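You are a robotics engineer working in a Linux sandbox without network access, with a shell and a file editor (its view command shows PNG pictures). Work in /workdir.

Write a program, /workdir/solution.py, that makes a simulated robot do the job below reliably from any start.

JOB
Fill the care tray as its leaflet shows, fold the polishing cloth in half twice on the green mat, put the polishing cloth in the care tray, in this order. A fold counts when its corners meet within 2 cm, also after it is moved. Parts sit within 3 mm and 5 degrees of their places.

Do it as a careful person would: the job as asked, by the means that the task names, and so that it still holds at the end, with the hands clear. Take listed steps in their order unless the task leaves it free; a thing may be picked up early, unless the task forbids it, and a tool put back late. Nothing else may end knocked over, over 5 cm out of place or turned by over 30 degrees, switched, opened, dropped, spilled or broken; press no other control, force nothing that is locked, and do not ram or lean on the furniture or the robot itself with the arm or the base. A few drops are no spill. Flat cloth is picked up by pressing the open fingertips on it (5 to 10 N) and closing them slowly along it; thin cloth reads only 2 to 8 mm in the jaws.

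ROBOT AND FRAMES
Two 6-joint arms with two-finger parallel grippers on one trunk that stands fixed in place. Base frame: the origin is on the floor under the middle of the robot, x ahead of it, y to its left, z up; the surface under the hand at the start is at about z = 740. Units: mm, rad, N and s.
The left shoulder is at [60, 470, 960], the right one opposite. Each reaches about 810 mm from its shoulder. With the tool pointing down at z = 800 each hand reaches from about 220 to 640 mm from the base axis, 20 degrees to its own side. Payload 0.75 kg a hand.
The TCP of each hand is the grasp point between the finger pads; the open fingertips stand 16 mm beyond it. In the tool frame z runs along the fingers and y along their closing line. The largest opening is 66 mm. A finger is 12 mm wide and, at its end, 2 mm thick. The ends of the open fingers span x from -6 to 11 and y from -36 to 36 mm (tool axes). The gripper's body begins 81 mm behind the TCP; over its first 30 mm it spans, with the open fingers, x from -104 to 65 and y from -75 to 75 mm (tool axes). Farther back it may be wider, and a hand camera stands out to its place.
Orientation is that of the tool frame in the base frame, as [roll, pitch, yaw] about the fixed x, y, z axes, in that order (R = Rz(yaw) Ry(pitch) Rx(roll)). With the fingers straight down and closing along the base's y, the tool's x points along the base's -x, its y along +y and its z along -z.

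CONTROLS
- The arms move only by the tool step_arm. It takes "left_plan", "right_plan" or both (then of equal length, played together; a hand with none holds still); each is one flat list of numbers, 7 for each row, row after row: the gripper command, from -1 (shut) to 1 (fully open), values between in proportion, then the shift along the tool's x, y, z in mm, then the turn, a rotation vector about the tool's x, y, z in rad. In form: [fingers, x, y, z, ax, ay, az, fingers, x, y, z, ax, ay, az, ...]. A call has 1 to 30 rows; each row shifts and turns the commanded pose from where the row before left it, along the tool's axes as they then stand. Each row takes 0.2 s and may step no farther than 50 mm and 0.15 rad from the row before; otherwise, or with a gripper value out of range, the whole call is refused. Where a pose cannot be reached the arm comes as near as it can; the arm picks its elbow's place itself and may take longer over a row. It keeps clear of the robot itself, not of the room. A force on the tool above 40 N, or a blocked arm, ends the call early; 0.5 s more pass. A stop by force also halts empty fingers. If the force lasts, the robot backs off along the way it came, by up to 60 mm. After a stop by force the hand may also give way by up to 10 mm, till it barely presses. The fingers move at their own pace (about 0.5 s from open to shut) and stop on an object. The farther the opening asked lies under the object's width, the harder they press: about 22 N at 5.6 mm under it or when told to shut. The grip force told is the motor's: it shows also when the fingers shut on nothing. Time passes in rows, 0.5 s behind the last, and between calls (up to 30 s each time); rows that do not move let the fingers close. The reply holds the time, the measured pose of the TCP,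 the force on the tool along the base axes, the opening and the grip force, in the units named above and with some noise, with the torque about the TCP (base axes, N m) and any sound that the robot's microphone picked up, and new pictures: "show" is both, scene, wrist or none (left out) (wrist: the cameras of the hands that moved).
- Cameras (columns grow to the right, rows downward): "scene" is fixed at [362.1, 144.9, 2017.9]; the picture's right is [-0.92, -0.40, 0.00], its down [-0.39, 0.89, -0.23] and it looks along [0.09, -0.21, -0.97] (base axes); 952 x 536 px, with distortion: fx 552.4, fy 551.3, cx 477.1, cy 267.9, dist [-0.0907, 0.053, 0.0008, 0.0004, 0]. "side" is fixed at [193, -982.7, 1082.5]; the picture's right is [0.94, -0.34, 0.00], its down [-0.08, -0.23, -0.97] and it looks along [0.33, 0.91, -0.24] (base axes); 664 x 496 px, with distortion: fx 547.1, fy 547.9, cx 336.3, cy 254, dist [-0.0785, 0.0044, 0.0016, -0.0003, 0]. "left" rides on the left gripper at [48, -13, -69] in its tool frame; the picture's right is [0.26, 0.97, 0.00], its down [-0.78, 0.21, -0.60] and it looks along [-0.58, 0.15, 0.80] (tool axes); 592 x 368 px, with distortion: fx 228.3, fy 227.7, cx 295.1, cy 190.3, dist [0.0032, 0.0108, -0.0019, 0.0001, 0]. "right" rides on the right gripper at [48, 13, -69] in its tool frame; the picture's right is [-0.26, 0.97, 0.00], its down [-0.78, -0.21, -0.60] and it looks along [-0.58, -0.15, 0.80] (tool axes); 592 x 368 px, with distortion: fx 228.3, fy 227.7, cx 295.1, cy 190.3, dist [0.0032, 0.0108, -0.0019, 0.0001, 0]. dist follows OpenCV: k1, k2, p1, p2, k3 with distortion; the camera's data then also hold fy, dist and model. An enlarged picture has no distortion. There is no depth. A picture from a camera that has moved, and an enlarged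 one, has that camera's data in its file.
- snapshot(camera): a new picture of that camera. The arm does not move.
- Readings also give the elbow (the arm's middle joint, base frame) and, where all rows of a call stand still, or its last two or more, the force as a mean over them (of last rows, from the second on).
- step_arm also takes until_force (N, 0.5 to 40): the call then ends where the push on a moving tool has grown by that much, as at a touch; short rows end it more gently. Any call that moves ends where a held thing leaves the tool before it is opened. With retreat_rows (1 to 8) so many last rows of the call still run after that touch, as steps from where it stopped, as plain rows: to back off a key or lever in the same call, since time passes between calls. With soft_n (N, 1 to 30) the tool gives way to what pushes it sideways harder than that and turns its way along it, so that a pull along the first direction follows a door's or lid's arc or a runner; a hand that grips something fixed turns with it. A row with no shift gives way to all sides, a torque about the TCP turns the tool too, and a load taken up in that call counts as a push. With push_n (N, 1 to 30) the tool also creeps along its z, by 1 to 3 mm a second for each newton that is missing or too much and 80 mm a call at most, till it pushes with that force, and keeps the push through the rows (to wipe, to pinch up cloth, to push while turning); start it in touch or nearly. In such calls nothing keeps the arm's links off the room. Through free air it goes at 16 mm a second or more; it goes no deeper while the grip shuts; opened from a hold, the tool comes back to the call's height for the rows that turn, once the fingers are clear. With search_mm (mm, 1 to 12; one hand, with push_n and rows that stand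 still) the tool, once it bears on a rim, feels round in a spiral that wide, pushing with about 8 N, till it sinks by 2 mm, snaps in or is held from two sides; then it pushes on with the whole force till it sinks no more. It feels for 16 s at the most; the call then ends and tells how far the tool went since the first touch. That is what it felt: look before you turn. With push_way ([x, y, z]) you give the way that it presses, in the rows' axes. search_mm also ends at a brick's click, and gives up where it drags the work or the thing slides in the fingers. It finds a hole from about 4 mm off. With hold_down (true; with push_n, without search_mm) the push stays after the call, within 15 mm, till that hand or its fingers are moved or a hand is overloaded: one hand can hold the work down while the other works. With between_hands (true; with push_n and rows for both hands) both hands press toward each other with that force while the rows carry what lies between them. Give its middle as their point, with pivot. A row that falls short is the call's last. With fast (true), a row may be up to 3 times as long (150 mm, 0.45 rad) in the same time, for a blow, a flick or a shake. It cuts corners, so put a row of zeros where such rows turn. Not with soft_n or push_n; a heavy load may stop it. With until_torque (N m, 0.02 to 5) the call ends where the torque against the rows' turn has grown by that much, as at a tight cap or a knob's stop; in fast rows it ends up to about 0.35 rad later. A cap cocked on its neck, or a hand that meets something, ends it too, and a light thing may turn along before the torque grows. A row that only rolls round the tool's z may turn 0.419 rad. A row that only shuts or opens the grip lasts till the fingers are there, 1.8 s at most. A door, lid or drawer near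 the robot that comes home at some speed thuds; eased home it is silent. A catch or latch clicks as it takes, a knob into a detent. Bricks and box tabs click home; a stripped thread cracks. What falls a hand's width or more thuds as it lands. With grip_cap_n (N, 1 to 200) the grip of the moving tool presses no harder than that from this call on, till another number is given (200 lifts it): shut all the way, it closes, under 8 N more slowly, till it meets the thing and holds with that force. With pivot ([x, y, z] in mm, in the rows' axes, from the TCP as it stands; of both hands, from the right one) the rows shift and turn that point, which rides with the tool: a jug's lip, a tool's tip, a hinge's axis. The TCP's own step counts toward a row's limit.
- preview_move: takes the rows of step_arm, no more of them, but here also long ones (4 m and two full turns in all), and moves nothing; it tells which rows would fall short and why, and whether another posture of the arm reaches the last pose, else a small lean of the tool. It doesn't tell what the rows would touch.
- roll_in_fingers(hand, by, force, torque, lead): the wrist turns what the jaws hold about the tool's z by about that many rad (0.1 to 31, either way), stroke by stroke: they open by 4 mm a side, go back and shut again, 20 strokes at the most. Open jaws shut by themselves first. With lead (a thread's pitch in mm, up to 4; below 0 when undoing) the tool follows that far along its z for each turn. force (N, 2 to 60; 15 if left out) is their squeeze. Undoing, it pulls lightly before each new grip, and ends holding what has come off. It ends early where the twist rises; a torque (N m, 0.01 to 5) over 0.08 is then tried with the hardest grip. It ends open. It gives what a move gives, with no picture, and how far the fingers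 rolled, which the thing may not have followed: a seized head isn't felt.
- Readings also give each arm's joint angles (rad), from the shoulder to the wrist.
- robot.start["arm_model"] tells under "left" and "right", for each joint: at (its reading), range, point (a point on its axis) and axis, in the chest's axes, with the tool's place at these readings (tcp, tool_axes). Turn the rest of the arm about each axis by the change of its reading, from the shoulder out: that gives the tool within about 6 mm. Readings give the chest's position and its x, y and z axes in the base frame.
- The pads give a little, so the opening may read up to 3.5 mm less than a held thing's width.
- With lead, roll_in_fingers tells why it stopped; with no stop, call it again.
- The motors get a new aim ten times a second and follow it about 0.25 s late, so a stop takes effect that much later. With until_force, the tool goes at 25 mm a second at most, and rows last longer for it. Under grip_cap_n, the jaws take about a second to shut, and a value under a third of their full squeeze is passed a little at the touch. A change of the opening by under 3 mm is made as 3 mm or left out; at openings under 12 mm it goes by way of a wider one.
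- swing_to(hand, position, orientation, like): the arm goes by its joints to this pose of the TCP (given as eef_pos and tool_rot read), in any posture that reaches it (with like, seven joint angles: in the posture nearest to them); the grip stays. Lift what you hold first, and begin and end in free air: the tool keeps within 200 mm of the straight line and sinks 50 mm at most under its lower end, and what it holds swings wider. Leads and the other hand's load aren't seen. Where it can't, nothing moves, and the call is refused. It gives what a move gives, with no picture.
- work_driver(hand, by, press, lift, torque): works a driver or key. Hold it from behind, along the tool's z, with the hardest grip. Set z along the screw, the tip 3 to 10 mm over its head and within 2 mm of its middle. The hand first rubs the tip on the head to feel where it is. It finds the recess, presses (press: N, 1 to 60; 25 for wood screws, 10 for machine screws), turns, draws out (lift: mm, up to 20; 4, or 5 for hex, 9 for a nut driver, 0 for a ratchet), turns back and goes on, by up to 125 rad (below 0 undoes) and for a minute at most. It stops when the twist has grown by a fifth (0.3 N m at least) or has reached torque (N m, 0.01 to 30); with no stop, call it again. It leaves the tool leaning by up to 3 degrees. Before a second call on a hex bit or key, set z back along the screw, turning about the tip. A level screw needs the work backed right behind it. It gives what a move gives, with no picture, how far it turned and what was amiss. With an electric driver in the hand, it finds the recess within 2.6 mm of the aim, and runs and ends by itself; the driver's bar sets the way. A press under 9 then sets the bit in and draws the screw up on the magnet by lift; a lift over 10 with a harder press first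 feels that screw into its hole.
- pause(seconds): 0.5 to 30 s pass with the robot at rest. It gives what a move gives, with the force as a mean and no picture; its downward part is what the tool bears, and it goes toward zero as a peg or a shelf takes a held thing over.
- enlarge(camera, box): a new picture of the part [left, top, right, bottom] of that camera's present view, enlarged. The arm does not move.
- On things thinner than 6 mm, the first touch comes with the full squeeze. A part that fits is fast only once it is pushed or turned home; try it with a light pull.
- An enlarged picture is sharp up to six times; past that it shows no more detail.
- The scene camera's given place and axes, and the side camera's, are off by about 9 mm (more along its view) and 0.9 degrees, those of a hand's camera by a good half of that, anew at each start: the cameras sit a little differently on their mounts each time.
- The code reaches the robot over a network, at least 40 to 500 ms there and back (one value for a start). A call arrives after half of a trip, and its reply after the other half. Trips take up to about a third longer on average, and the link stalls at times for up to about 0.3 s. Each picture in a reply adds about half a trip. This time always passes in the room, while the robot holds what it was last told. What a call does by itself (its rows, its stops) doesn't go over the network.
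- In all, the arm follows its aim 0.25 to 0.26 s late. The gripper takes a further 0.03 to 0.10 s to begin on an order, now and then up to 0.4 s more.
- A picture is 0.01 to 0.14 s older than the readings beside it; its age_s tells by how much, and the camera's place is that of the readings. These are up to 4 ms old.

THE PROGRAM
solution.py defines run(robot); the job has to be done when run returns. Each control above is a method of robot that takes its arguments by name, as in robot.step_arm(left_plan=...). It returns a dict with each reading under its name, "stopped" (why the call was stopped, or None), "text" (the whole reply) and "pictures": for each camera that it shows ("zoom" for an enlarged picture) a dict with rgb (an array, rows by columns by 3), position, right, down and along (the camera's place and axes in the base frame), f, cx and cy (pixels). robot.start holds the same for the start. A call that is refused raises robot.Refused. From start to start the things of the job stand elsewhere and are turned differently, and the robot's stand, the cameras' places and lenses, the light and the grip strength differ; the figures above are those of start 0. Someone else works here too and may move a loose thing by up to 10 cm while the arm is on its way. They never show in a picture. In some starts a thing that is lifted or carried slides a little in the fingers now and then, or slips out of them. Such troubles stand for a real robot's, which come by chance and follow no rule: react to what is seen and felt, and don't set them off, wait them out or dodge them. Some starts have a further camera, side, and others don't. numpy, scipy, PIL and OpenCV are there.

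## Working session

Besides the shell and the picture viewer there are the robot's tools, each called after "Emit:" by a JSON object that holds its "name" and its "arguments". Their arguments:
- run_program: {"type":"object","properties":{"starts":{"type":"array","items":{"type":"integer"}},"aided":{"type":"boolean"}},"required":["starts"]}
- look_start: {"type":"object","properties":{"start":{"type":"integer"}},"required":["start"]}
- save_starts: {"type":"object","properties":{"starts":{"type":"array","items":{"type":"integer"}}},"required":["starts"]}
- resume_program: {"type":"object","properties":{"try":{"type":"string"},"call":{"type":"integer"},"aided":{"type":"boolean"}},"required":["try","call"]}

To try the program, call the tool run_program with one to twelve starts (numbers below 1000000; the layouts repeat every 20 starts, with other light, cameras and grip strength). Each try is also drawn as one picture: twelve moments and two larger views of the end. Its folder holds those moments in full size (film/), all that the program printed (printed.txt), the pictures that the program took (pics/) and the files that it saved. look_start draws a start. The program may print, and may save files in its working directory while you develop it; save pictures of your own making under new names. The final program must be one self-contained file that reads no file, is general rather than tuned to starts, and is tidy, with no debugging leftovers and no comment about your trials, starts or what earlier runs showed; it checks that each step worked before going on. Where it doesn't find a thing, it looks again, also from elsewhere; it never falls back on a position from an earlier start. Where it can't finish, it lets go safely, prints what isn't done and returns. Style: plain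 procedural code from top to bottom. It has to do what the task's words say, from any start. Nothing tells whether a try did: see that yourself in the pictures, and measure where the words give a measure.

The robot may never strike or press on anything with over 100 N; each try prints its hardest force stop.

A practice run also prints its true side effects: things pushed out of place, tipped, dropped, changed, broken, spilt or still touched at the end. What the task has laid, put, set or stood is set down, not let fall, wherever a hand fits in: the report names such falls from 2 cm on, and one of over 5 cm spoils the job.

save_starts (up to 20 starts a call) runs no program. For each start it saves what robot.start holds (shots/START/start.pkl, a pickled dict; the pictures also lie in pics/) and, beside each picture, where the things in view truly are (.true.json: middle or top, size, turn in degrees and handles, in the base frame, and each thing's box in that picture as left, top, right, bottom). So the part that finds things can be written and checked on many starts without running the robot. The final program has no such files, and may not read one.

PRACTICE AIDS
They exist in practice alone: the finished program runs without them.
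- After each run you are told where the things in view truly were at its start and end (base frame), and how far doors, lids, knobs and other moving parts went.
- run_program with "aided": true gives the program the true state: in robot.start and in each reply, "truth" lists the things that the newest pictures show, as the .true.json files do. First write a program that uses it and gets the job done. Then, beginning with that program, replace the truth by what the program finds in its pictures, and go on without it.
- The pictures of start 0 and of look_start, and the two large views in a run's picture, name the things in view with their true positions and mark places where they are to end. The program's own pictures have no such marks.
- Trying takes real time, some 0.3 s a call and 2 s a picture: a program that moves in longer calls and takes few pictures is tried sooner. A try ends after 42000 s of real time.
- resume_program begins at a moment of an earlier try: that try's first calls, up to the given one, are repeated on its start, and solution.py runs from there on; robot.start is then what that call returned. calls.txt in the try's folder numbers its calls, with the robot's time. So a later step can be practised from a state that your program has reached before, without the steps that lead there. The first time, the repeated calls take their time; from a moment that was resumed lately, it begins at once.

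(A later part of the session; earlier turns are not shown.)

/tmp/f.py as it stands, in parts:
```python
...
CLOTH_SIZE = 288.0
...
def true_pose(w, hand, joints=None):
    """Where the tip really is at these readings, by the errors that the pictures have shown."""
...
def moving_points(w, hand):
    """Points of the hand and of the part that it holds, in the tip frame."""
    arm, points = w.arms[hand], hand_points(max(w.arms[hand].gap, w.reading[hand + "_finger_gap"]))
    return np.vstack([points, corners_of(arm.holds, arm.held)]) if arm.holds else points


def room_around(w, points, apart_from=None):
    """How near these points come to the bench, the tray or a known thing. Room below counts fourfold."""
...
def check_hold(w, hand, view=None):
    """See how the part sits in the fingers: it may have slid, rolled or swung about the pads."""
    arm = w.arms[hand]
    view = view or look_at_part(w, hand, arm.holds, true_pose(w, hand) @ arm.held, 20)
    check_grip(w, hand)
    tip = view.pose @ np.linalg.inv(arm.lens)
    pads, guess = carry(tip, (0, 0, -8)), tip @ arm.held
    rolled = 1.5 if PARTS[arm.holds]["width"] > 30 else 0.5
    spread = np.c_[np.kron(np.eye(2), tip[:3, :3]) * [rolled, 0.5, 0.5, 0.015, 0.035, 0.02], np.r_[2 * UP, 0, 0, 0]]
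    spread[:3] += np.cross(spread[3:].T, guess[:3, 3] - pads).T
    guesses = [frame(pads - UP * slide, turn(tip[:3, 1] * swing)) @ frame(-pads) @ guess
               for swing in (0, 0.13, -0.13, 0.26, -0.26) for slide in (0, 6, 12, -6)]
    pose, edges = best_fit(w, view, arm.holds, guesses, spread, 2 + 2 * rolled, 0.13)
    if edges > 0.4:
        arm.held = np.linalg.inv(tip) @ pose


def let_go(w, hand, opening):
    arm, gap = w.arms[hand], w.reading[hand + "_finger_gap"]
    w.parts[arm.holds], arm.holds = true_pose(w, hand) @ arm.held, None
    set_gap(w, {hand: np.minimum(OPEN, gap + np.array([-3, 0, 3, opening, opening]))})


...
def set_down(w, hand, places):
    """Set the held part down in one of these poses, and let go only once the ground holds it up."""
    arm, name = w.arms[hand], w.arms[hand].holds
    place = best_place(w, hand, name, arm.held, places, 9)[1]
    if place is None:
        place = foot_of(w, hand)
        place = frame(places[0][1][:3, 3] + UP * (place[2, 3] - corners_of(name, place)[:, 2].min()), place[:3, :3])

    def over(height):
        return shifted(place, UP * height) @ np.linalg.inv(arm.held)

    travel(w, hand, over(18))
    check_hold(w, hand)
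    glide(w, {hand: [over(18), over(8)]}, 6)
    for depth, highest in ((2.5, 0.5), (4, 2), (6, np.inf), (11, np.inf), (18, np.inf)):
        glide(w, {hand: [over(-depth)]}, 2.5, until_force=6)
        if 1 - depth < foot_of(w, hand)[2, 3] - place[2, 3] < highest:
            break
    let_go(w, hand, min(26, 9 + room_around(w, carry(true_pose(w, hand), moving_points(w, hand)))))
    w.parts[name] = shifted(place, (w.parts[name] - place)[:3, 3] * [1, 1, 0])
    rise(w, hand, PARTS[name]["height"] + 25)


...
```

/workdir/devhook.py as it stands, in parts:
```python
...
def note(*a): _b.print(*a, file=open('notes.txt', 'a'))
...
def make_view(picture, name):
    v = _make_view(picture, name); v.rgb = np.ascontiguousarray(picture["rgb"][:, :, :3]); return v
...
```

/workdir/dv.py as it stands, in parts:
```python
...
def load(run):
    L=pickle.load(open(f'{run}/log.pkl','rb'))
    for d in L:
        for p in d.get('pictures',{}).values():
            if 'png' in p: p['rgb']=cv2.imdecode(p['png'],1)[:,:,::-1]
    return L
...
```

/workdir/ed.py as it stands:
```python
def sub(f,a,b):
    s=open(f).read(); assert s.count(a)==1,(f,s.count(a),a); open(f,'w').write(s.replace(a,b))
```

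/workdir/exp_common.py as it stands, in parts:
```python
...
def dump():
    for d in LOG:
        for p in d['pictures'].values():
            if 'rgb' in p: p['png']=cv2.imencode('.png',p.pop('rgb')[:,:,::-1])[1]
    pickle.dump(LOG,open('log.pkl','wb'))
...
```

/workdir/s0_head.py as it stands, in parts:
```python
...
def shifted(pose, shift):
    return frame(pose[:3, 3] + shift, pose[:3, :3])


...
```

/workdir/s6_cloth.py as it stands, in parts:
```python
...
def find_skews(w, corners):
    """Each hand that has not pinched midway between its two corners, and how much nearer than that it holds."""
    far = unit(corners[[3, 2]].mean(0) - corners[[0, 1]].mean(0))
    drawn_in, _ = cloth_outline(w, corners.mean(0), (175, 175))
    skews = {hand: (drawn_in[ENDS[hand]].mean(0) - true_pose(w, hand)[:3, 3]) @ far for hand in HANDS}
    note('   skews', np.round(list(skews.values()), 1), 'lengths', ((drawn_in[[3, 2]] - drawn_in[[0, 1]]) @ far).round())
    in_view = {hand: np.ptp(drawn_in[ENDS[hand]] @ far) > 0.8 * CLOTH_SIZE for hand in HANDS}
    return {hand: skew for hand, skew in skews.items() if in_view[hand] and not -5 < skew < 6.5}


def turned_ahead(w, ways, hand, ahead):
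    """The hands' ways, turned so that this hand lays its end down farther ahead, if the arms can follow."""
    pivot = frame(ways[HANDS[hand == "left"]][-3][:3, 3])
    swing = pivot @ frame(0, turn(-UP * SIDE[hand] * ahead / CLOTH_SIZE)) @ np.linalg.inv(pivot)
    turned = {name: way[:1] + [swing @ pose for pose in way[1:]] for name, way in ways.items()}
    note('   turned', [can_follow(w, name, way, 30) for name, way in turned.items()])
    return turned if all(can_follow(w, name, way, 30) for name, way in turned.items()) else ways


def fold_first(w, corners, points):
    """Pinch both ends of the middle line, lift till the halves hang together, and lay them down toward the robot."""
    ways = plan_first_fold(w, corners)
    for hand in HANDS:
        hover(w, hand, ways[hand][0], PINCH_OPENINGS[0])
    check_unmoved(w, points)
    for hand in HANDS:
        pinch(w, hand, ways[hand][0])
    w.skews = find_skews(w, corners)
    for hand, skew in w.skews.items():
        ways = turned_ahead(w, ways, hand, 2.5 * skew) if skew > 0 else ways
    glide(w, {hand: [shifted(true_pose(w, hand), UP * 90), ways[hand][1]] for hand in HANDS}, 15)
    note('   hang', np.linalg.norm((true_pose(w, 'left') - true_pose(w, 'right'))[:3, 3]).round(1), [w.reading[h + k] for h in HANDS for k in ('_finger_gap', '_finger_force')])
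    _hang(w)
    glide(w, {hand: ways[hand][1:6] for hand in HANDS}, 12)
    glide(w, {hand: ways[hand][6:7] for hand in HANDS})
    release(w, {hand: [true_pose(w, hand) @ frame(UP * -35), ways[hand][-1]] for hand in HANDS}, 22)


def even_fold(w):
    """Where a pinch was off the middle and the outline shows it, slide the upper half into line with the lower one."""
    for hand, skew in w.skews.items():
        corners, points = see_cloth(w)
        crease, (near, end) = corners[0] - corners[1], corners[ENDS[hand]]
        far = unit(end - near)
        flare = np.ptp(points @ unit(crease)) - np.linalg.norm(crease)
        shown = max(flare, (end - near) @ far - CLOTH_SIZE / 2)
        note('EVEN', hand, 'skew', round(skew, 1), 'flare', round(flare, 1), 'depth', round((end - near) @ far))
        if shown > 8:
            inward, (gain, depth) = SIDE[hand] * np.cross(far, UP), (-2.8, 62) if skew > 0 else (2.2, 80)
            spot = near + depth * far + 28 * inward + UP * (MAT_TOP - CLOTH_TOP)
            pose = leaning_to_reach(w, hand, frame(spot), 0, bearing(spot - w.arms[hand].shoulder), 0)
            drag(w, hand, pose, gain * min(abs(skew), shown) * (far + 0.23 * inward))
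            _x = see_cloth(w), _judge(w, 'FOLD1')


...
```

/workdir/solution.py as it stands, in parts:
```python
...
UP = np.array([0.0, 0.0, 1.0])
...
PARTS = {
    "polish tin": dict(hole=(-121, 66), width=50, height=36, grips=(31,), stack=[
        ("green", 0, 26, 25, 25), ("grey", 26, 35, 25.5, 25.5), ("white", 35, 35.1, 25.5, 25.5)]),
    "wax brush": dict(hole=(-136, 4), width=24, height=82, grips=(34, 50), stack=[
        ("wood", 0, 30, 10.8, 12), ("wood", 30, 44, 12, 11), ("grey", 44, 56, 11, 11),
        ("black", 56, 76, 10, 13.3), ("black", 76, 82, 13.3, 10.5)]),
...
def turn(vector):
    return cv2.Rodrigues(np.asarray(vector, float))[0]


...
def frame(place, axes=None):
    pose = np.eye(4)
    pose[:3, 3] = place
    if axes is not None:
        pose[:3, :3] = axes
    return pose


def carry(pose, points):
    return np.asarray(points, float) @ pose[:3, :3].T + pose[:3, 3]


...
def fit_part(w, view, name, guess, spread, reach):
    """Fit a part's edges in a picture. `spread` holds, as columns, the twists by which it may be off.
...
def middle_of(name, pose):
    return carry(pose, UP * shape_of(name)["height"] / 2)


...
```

```bash
cd /workdir && cat > d115.py <<'EOF'
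# replay a logged run and collect the check_hold problems -> v/hold_RUN.pkl
import pickle,sys,numpy as np,cv2,os,copy,types
run=sys.argv[1]; src=open(f'runs/{run}/solution.py').read(); G={}; exec(src,G)
L=pickle.load(open(f'runs/{run}/log.pkl','rb')); P=[]
def unpack(r):
    r=dict(r); r['pictures']={c:dict(p,rgb=cv2.imdecode(p['png'],1)[:,:,::-1]) for c,p in r['pictures'].items()}; return r
def done(why):
    pickle.dump(P,open(f'v/hold_{run}.pkl','wb')); print(why,len(P)); sys.stdout.flush(); os._exit(0)
class R:
    Refused=type('Refused',(Exception,),{}); start=unpack(L[0][2]); log=[L[0]]
    def __getattr__(s,n):
        def f(**kw):
            k=len(s.log)
            if k>=len(L) or L[k][0]!=n: done(f'diverged at {k}')
            s.log.append(L[k]); return unpack(L[k][2])
        return f
G['note']=G['_save']=lambda *a:None
bf=G['best_fit']
def best_fit(w,view,name,guesses,spread,reach,trust=0.0):
    res=bf(w,view,name,guesses,spread,reach,trust)
    if trust:
        r=G['_last_truth'](w); t=G['_truth'](r).get(name); d=dict(vars(w)); d.pop('robot')
        P.append(copy.deepcopy(dict(k=len(w.robot.log),w=d,view=view,name=name,guesses=guesses,res=res,true=G['_mine'](w,r,t['centre']) if t else None)))
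    return res
G['best_fit']=best_fit
G['_run'](R()); done('end')
EOF
time python3 d115.py 132_start701; cat > d116.py <<'EOF'
import pickle,sys,glob,numpy as np,time
from types import SimpleNamespace
src=''.join(open(f).read() for f in sorted(glob.glob('s[0-8]_*.py'))); note=lambda *a:None; exec(src)
np.set_printoptions(precision=1,suppress=True,linewidth=170)
for p in pickle.load(open('v/hold_132_start701.pkl','rb'))[5:]:
    w=SimpleNamespace(**p['w']); v=p['view']; name=p['name']; arm=w.arms[v.name]; tip=v.pose@np.linalg.inv(arm.lens); pads=carry(tip,(0,0,-8)); guess=p['guesses'][0]
    print(p['k'],name,v.name,'guess err',middle_of(name,guess)-p['true'],'fit err',middle_of(name,p['res'][0])-p['true'],round(p['res'][1],2))
    rolled = 1.5 if PARTS[name]["width"] > 30 else 0.5
    spread = np.c_[np.kron(np.eye(2), tip[:3, :3]) * [rolled, 0.5, 0.5, 0.015, 0.035, 0.02], np.r_[2 * UP, 0, 0, 0]]
    spread[:3] += np.cross(spread[3:].T, guess[:3, 3] - pads).T
    t=time.process_time(); R=[]
    for swing in np.arange(-0.78,0.8,0.13):
        for slide in (-12,-6,0,6,12,18,24):
            g=frame(pads, turn(tip[:3, 1] * swing)) @ frame(-pads-UP*slide) @ guess
            pose,e=fit_part(w,v,name,g,spread,2+2*rolled); R.append((round(e,2),round(swing,2),slide,middle_of(name,pose)-p['true'],np.degrees(np.arccos(pose[2,2])).round()))
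    R.sort(key=lambda r:-r[0]); [print('    ',r) for r in R[:3]]; print('    t',round(time.process_time()-t,1))
EOF
python3 d116.py | sed 's/np.float64//g'
```

```text
Trying again: the oil bottle did not go into its hole.
diverged at 177 14
108 wax brush right guess err [ 1.6  0.3 -0.7] fit err [ 1.3  0.2 -0.3] 0.7
     ((0.7), (0.0), 0, array([ 1.3,  0.2, -0.3]), (1.0))
     ((0.67), (-0.13), 0, array([ 1.1,  0.5, -0.1]), (5.0))
     ((0.62), (0.13), 6, array([ 2.9, -0.4, -5.8]), (9.0))
    t 2.6
122 oil bottle left guess err [ 0.7 -0.3  0.5] fit err [ 2.3 -2.2 -0.2] 0.89
     ((0.89), (0.0), 0, array([ 2.3, -2.2, -0.2]), (2.0))
     ((0.89), (0.13), 0, array([ 2.4, -2.4, -0.3]), (3.0))
     ((0.59), (-0.26), 18, array([  2.5,  -2.2, -17.8]), (15.0))
    t 3.4
134 oil bottle right guess err [-0.   0.5 17.6] fit err [-0.8  0.5 20.2] 0.55
     ((0.73), (0.0), 18, array([-0.5,  0.3,  0.4]), (0.0))
     ((0.71), (-0.13), 18, array([2.2, 0.2, 0.1]), (4.0))
     ((0.65), (-0.13), 12, array([0.4, 0.1, 3.4]), (5.0))
    t 3.3
140 oil bottle right guess err [ 2.5  0.5 19.7] fit err [ 1.5 -0.1 19.5] 0.22
     ((0.82), (0.26), 18, array([-0.8, -0.3,  1.2]), (16.0))
     ((0.72), (0.39), 18, array([-1.3, -0.8,  1.5]), (17.0))
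     ((0.63), (0.13), 12, array([ 0.7, -0.3,  5.2]), (8.0))
    t 3.2
146 oil bottle right guess err [ 2.8  0.7 19. ] fit err [ 2.1  0.3 18.2] 0.22
     ((0.65), (0.26), 18, array([1., 0., 3.]), (13.0))
     ((0.56), (0.13), 18, array([ 0. , -0.5,  1.4]), (9.0))
     ((0.54), (0.13), 12, array([ 1.4, -0.2,  4.5]), (11.0))
    t 3.2
152 oil bottle right guess err [ 2.7  0.6 18.7] fit err [ 2.   0.3 17.8] 0.2
     ((0.75), (0.39), 18, array([ 0.5, -0.3,  0.2]), (22.0))
     ((0.63), (0.26), 18, array([ 1.2, -0.3,  2.4]), (17.0))
     ((0.63), (0.52), 18, array([-2.3, -0.9,  2. ]), (25.0))
    t 3.4
158 oil bottle right guess err [ 5.6  1.3 16.6] fit err [ 4.9  1.4 15.4] 0.22
     ((0.78), (0.65), 18, array([ 1.2, -0.4, -0.7]), (39.0))
     ((0.62), (0.78), 18, array([-0.9, -1.2,  0.8]), (45.0))
     ((0.6), (0.52), 18, array([ 1.7, -0.4, -0.5]), (32.0))
    t 3.3
164 oil bottle right guess err [ 6.   1.5 14.6] fit err [ 5.1  1.  14.7] 0.17
     ((0.75), (0.78), 18, array([ 0.1, -0.3,  0.2]), (44.0))
     ((0.58), (0.65), 18, array([-0.6, -0.9,  0.2]), (37.0))
     ((0.56), (0.78), 24, array([-2.6, -1.1, -4. ]), (43.0))
    t 3.3
170 oil bottle right guess err [ 3.5  7.1 17. ] fit err [ 3.9  6.7 15.9] 0.2
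     ((0.93), (0.78), 18, array([1.2, 2.3, 2.1]), (49.0))
     ((0.61), (0.65), 18, array([0.6, 0.9, 2.5]), (39.0))
     ((0.55), (0.39), 18, array([1.3, 2.3, 1.4]), (22.0))
    t 3.4
real	0m26.824s
user	0m24.730s
sys	0m1.951s
```

```bash
cd /workdir && ls v/bf_*.pkl | wc -l; cat > d117.py <<'EOF'
import pickle,sys,glob,numpy as np,cv2
from types import SimpleNamespace
src=''.join(open(f).read() for f in sorted(glob.glob('s[0-8]_*.py'))); note=lambda *a:None; exec(src)
np.set_printoptions(precision=1,suppress=True,linewidth=170); n=m=0
for f in sorted(glob.glob('v/bf_*.pkl')):
    for s in pickle.load(open(f,'rb')):
        if s['kind']!='check_hold': continue
        w=SimpleNamespace(state=s['state'],parts=s['parts']); name=s['name']
        v=make_view(dict(s['pic'],rgb=cv2.imdecode(s['pic']['png'],1)[:,:,::-1]),s['hand']); v.pose=s['pose'].copy()
        v.hidden=np.unpackbits(s['hidden'])[:v.hidden.size].reshape(v.hidden.shape)>0
        g=s['guesses']; n+=1
        if n==1: print(s.keys(),len(g))
        a=best_fit(w,v,name,g,s['spread'],s['reach'],0.13)
        if a[1]>0.72 and np.allclose(a[0],fit_part(w,v,name,g[0],s['spread'],s['reach'])[0]): continue
        m+=1; more=[shifted(p,-UP*d) for p in g[::4] for d in (18,24)]
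        b=best_fit(w,v,name,g+more,s['spread'],s['reach'],0.13)
        if not np.allclose(a[0],b[0]) or a[1]<0.5: print(s['run'],s['k'],name,middle_of(name,a[0])-s['true'],round(a[1],2),'->',middle_of(name,b[0])-s['true'],round(b[1],2))
print(n,m)
EOF
time python3 d117.py
```

```text
38
dict_keys(['run', 'k', 'kind', 'name', 'guesses', 'spread', 'reach', 'a', 'res', 'true', 't', 'near', 'state', 'parts', 'hand', 'pic', 'pose', 'hidden', 'lens']) 15
096_start401 105 wax brush [ 1.1 -0.2  0.9] 0.45 -> [ 1.1 -0.2  0.9] 0.45
096_start402 137 oil bottle [ 0.4  0.6 -3.8] 0.36 -> [ 0.4  0.6 -3.8] 0.36
096_start406 133 oil bottle [ 1.4  0.1 -2.6] 0.43 -> [ 1.4  0.1 -2.6] 0.43
098_start418 108 wax brush [ 2.  -0.1  9.8] 0.72 -> [ 1.  -0.5  0.2] 0.97
810 127
real	3m44.638s
user	3m42.376s
sys	0m0.662s
```

```bash
cd /workdir && python3 - <<'EOF'
from ed import sub
sub('s5_parts.py','''    guesses = [frame(pads - UP * slide, turn(tip[:3, 1] * swing)) @ frame(-pads) @ guess
               for swing in (0, 0.13, -0.13, 0.26, -0.26) for slide in (0, 6, 12, -6)]
    pose, edges = best_fit(w, view, arm.holds, guesses, spread, 2 + 2 * rolled, 0.13)
    note('   hold', (np.linalg.inv(tip) @ pose - arm.held)[:3, 3], 'tilt', np.degrees(np.cross(guess[:3, 2], pose[:3, 2]) @ tip[:3, :3]), round(edges, 2))
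    if edges > 0.4:
        arm.held = np.linalg.inv(tip) @ pose
''','''    for widest, trust, enough in ((2, 0.13, 0.4), (6, 0.02, 0.62)):
        guesses = [frame(pads, turn(tip[:3, 1] * 0.13 * swing)) @ frame(-pads - UP * slide) @ guess
                   for swing in sorted(range(-widest, widest + 1), key=abs) for slide in (0, 6, 12, 18, 24, -6)]
        pose, edges = best_fit(w, view, arm.holds, guesses, spread, 2 + 2 * rolled, trust)
        note('   hold', (np.linalg.inv(tip) @ pose - arm.held)[:3, 3], 'tilt', np.degrees(np.cross(guess[:3, 2], pose[:3, 2]) @ tip[:3, :3]), round(edges, 2))
        if edges > enough:
            arm.held = np.linalg.inv(tip) @ pose
            return
''')
sub('s5_parts.py','''    let_go(w, hand, min(26, 9 + room_around(w, carry(true_pose(w, hand), moving_points(w, hand)))))''','''    let_go(w, hand, 9 + np.clip(room_around(w, carry(true_pose(w, hand), moving_points(w, hand))), -2, 17))''')
s=open('s6_cloth.py').read()
a=s.index('def turned_ahead'); b=s.index('def fold_first')
s=s[:a]+s[b:]
s=s.replace('''    for hand, skew in w.skews.items():
        ways = turned_ahead(w, ways, hand, 2.5 * skew) if skew > 0 else ways
''','').replace('(-2.8, 62)','(-3.1, 62)').replace('> 0.8 * CLOTH_SIZE for','> 0.75 * CLOTH_SIZE for')
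open('s6_cloth.py','w').write(s)
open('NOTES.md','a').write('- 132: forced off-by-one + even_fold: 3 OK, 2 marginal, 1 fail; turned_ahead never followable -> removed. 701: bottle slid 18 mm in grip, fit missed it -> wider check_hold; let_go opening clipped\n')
EOF
grep -n "set_gap(" s?_*.py | cut -c1-170; python3 final.py /tmp/f.py; cat > d118.py <<'EOF'
import pickle,sys,glob,numpy as np,time
from types import SimpleNamespace
src=''.join(open(f).read() for f in sorted(glob.glob('s[0-8]_*.py'))); note=lambda *a:None; exec(src)
np.set_printoptions(precision=1,suppress=True,linewidth=170)
for p in pickle.load(open('v/hold_132_start701.pkl','rb')):
    w=SimpleNamespace(**p['w']); v=p['view']; arm=w.arms[v.name]; t=time.process_time(); check_hold(w,v.name,v)
    print(p['k'],p['name'],middle_of(p['name'],v.pose@np.linalg.inv(arm.lens)@arm.held)-p['true'],round(time.process_time()-t,1))
EOF
python3 d118.py
```

```text
s1_arm.py:208:def set_gap(w, gaps, **options):
s5_parts.py:305:    set_gap(w, {hand: np.r_[np.linspace(opening, width - 2, 5), 0, 0]})
s5_parts.py:309:        set_gap(w, {hand: [opening] * 2})
s5_parts.py:338:    set_gap(w, {hand: np.minimum(OPEN, gap + np.array([-3, 0, 3, opening, opening]))})
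s6_cloth.py:148:    set_gap(w, {hand: [waiting] * 3 + [0, 0]}, **pressing(w, hand, force))
s6_cloth.py:151:        set_gap(w, {hand: [w.reading[hand + "_finger_gap"] + 4.5, 0, 0]})
s6_cloth.py:154:        set_gap(w, {hand: [30, 30]})
s6_cloth.py:231:    set_gap(w, {hand: [opening] * 5}, **pressing(w, hand, 3.5))
s6_cloth.py:278:    set_gap(w, {hand: np.linspace(opening / 2.7, opening, 4) for hand in paths})
s6_cloth.py:435:    set_gap(w, {hand: np.linspace(12, 32, 4)})
unused top: []
2141 lines; longest 120
62 polish tin [ 0.1  0.4 -0.1] 0.1
76 polish tin [ 1.1 -0.1 -0.5] 0.0
79 polish tin [-0.7  0.5 -0.4] 0.0
93 wax brush [0.3 0.6 0.5] 0.0
105 wax brush [ 1.3 -0.2  0.6] 0.8
108 wax brush [ 1.3  0.2 -0.3] 0.8
122 oil bottle [ 2.3 -2.2 -0.2] 0.0
134 oil bottle [-0.8  0.5 20.2] 1.0
140 oil bottle [-0.8 -0.3  1.2] 1.1
146 oil bottle [1. 0. 3.] 3.8
152 oil bottle [ 0.5 -0.3  0.2] 3.8
158 oil bottle [ 1.2 -0.4 -0.7] 3.9
164 oil bottle [ 0.1 -0.3  0.2] 3.8
170 oil bottle [1.2 2.3 2.1] 4.0
```

```bash
cd /workdir && cat > d119.py <<'EOF'
import pickle,sys,glob,numpy as np,time
from types import SimpleNamespace
src=''.join(open(f).read() for f in sorted(glob.glob('s[0-8]_*.py'))); note=lambda *a:None; exec(src)
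np.set_printoptions(precision=1,suppress=True,linewidth=170)
p=pickle.load(open('v/hold_132_start701.pkl','rb'))[7]
w=SimpleNamespace(**p['w']); v=p['view']; name=p['name']; fp=fit_part; G=[]
def fit_part(w,view,name,guess,spread,reach):
    r=fp(w,view,name,guess,spread,reach); G.append(guess); c=middle_of(name,r[0])-middle_of(name,G[0]),60*(r[0]-G[0])[:3,2]
    if r[1]>0.5: print(len(G),round(r[1],2),np.linalg.norm(c,axis=1),round(r[1]-0.13*(1+np.linalg.norm(c,axis=1).sum()/13),2),middle_of(name,r[0])-p['true'])
    return r
check_hold(w,v.name,v)
EOF
python3 d119.py
```

```text
1 0.55 [2.7 4.1] 0.35 [-0.8  0.5 20.2]
4 0.73 [17.2  0.3] 0.42 [-0.5  0.3  0.4]
8 0.52 [9.  6.5] 0.23 [-0.5 -0.1  8.7]
9 0.65 [14.2  5.6] 0.32 [0.4 0.1 3.4]
10 0.71 [17.7  3.7] 0.37 [2.2 0.2 0.1]
```

```bash
cd /workdir && cat > d117.py <<'EOF'
import pickle,sys,glob,numpy as np,cv2
from types import SimpleNamespace
src=''.join(open(f).read() for f in sorted(glob.glob('s[0-8]_*.py'))); note=lambda *a:None; exec(src)
np.set_printoptions(precision=1,suppress=True,linewidth=170); n=m=0
for f in sorted(glob.glob('v/bf_*.pkl')):
    for s in pickle.load(open(f,'rb')):
        if s['kind']!='check_hold' or s['res'][1]>0.66: continue
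        w=SimpleNamespace(state=s['state'],parts=s['parts']); name=s['name']
        v=make_view(dict(s['pic'],rgb=cv2.imdecode(s['pic']['png'],1)[:,:,::-1]),s['hand']); v.pose=s['pose'].copy()
        v.hidden=np.unpackbits(s['hidden'])[:v.hidden.size].reshape(v.hidden.shape)>0
        tip=v.pose@np.linalg.inv(s['lens']); pads=carry(tip,(0,0,-8)); guess=s['guesses'][0]
        rolled = 1.5 if PARTS[name]["width"] > 30 else 0.5
        spread = np.c_[np.kron(np.eye(2), tip[:3, :3]) * [rolled, 0.5, 0.5, 0.015, 0.035, 0.02], np.r_[2 * UP, 0, 0, 0]]
        spread[:3] += np.cross(spread[3:].T, guess[:3, 3] - pads).T
        gs=lambda widest:[frame(pads, turn(tip[:3, 1] * 0.13 * swing)) @ frame(-pads - UP * slide) @ guess for swing in sorted(range(-widest, widest + 1), key=abs) for slide in (0, 6, 12, 18, 24, -6)]
        a=best_fit(w,v,name,gs(2),spread,2+2*rolled,0.13); n+=1
        if a[1]>0.62: continue
        m+=1; b=best_fit(w,v,name,gs(6),spread,2+2*rolled,0.06)
        if not np.allclose(a[0],b[0]): print(s['run'],s['k'],name,middle_of(name,a[0])-s['true'],round(a[1],2),'->',middle_of(name,b[0])-s['true'],round(b[1],2))
print(n,m)
EOF
time python3 d117.py
```

```text
096_start408 221 beech stick [ 1.   1.  -4.4] 0.37 -> [ 1.3  1.4 -0.2] 0.54
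097_start407 232 beech stick [ 1.2 -0.4 -2.2] 0.57 -> [ 1.4 -0.4 -2.5] 0.72
104_start464 315 white pen [ 2.   1.5 -0.1] 0.52 -> [2.1 1.  1.2] 0.64
36 12
real	0m54.756s
user	0m54.515s
sys	0m0.192s
```

```bash
cd /workdir && python3 - <<'EOF'
from ed import sub
sub('s5_parts.py','for widest, trust, enough in ((2, 0.13, 0.4), (6, 0.02, 0.62)):','for widest, trust in ((2, 0.13), (6, 0.06)):')
sub('s5_parts.py','''        if edges > enough:
            arm.held = np.linalg.inv(tip) @ pose
            return
''','''        if edges > 0.62:
            break
    if edges > 0.4:
        arm.held = np.linalg.inv(tip) @ pose
''')
EOF
python3 d118.py | tail -7; python3 final.py; mkdir -p bak133; cp s?_*.py bak133/; cp solution.py cand_133.py; grep -nE "note\(|DEV|_x|truth" solution.py; sed -n '/^def find_skews/,/^def folding_poses/p' solution.py
```

```text
134 oil bottle [-0.5  0.3  0.4] 3.7
140 oil bottle [-0.8 -0.3  1.2] 1.0
146 oil bottle [1. 0. 3.] 3.7
152 oil bottle [ 0.5 -0.3  0.2] 3.8
158 oil bottle [ 1.2 -0.4 -0.7] 3.8
164 oil bottle [ 0.1 -0.3  0.2] 3.8
170 oil bottle [1.2 2.3 2.1] 4.0
unused top: []
2142 lines; longest 120
def find_skews(w, corners):
    """Each hand that has not pinched midway between its two corners, and how much nearer than that it holds."""
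    far = unit(corners[[3, 2]].mean(0) - corners[[0, 1]].mean(0))
    drawn_in, _ = cloth_outline(w, corners.mean(0), (175, 175))
    skews = {hand: (drawn_in[ENDS[hand]].mean(0) - true_pose(w, hand)[:3, 3]) @ far for hand in HANDS}
    in_view = {hand: np.ptp(drawn_in[ENDS[hand]] @ far) > 0.75 * CLOTH_SIZE for hand in HANDS}
    return {hand: skew for hand, skew in skews.items() if in_view[hand] and not -5 < skew < 6.5}


def fold_first(w, corners, points):
    """Pinch both ends of the middle line, lift till the halves hang together, and lay them down toward the robot."""
    ways = plan_first_fold(w, corners)
    for hand in HANDS:
        hover(w, hand, ways[hand][0], PINCH_OPENINGS[0])
    check_unmoved(w, points)
    for hand in HANDS:
        pinch(w, hand, ways[hand][0])
    w.skews = find_skews(w, corners)
    glide(w, {hand: [shifted(true_pose(w, hand), UP * 90), ways[hand][1]] for hand in HANDS}, 15)
    glide(w, {hand: ways[hand][1:6] for hand in HANDS}, 12)
    glide(w, {hand: ways[hand][6:7] for hand in HANDS})
    release(w, {hand: [true_pose(w, hand) @ frame(UP * -35), ways[hand][-1]] for hand in HANDS}, 22)


def even_fold(w):
    """Where a pinch was off the middle and the outline shows it, slide the upper half into line with the lower one."""
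    for hand, skew in w.skews.items():
        corners, points = see_cloth(w)
        crease, (near, end) = corners[0] - corners[1], corners[ENDS[hand]]
        far = unit(end - near)
        flare = np.ptp(points @ unit(crease)) - np.linalg.norm(crease)
        shown = max(flare, (end - near) @ far - CLOTH_SIZE / 2)
        if shown > 8:
            inward, (gain, depth) = SIDE[hand] * np.cross(far, UP), (-3.1, 62) if skew > 0 else (2.2, 80)
            spot = near + depth * far + 28 * inward + UP * (MAT_TOP - CLOTH_TOP)
            pose = leaning_to_reach(w, hand, frame(spot), 0, bearing(spot - w.arms[hand].shoulder), 0)
            drag(w, hand, pose, gain * min(abs(skew), shown) * (far + 0.23 * inward))


def folding_poses(goal, inward, lean, tilt):
```

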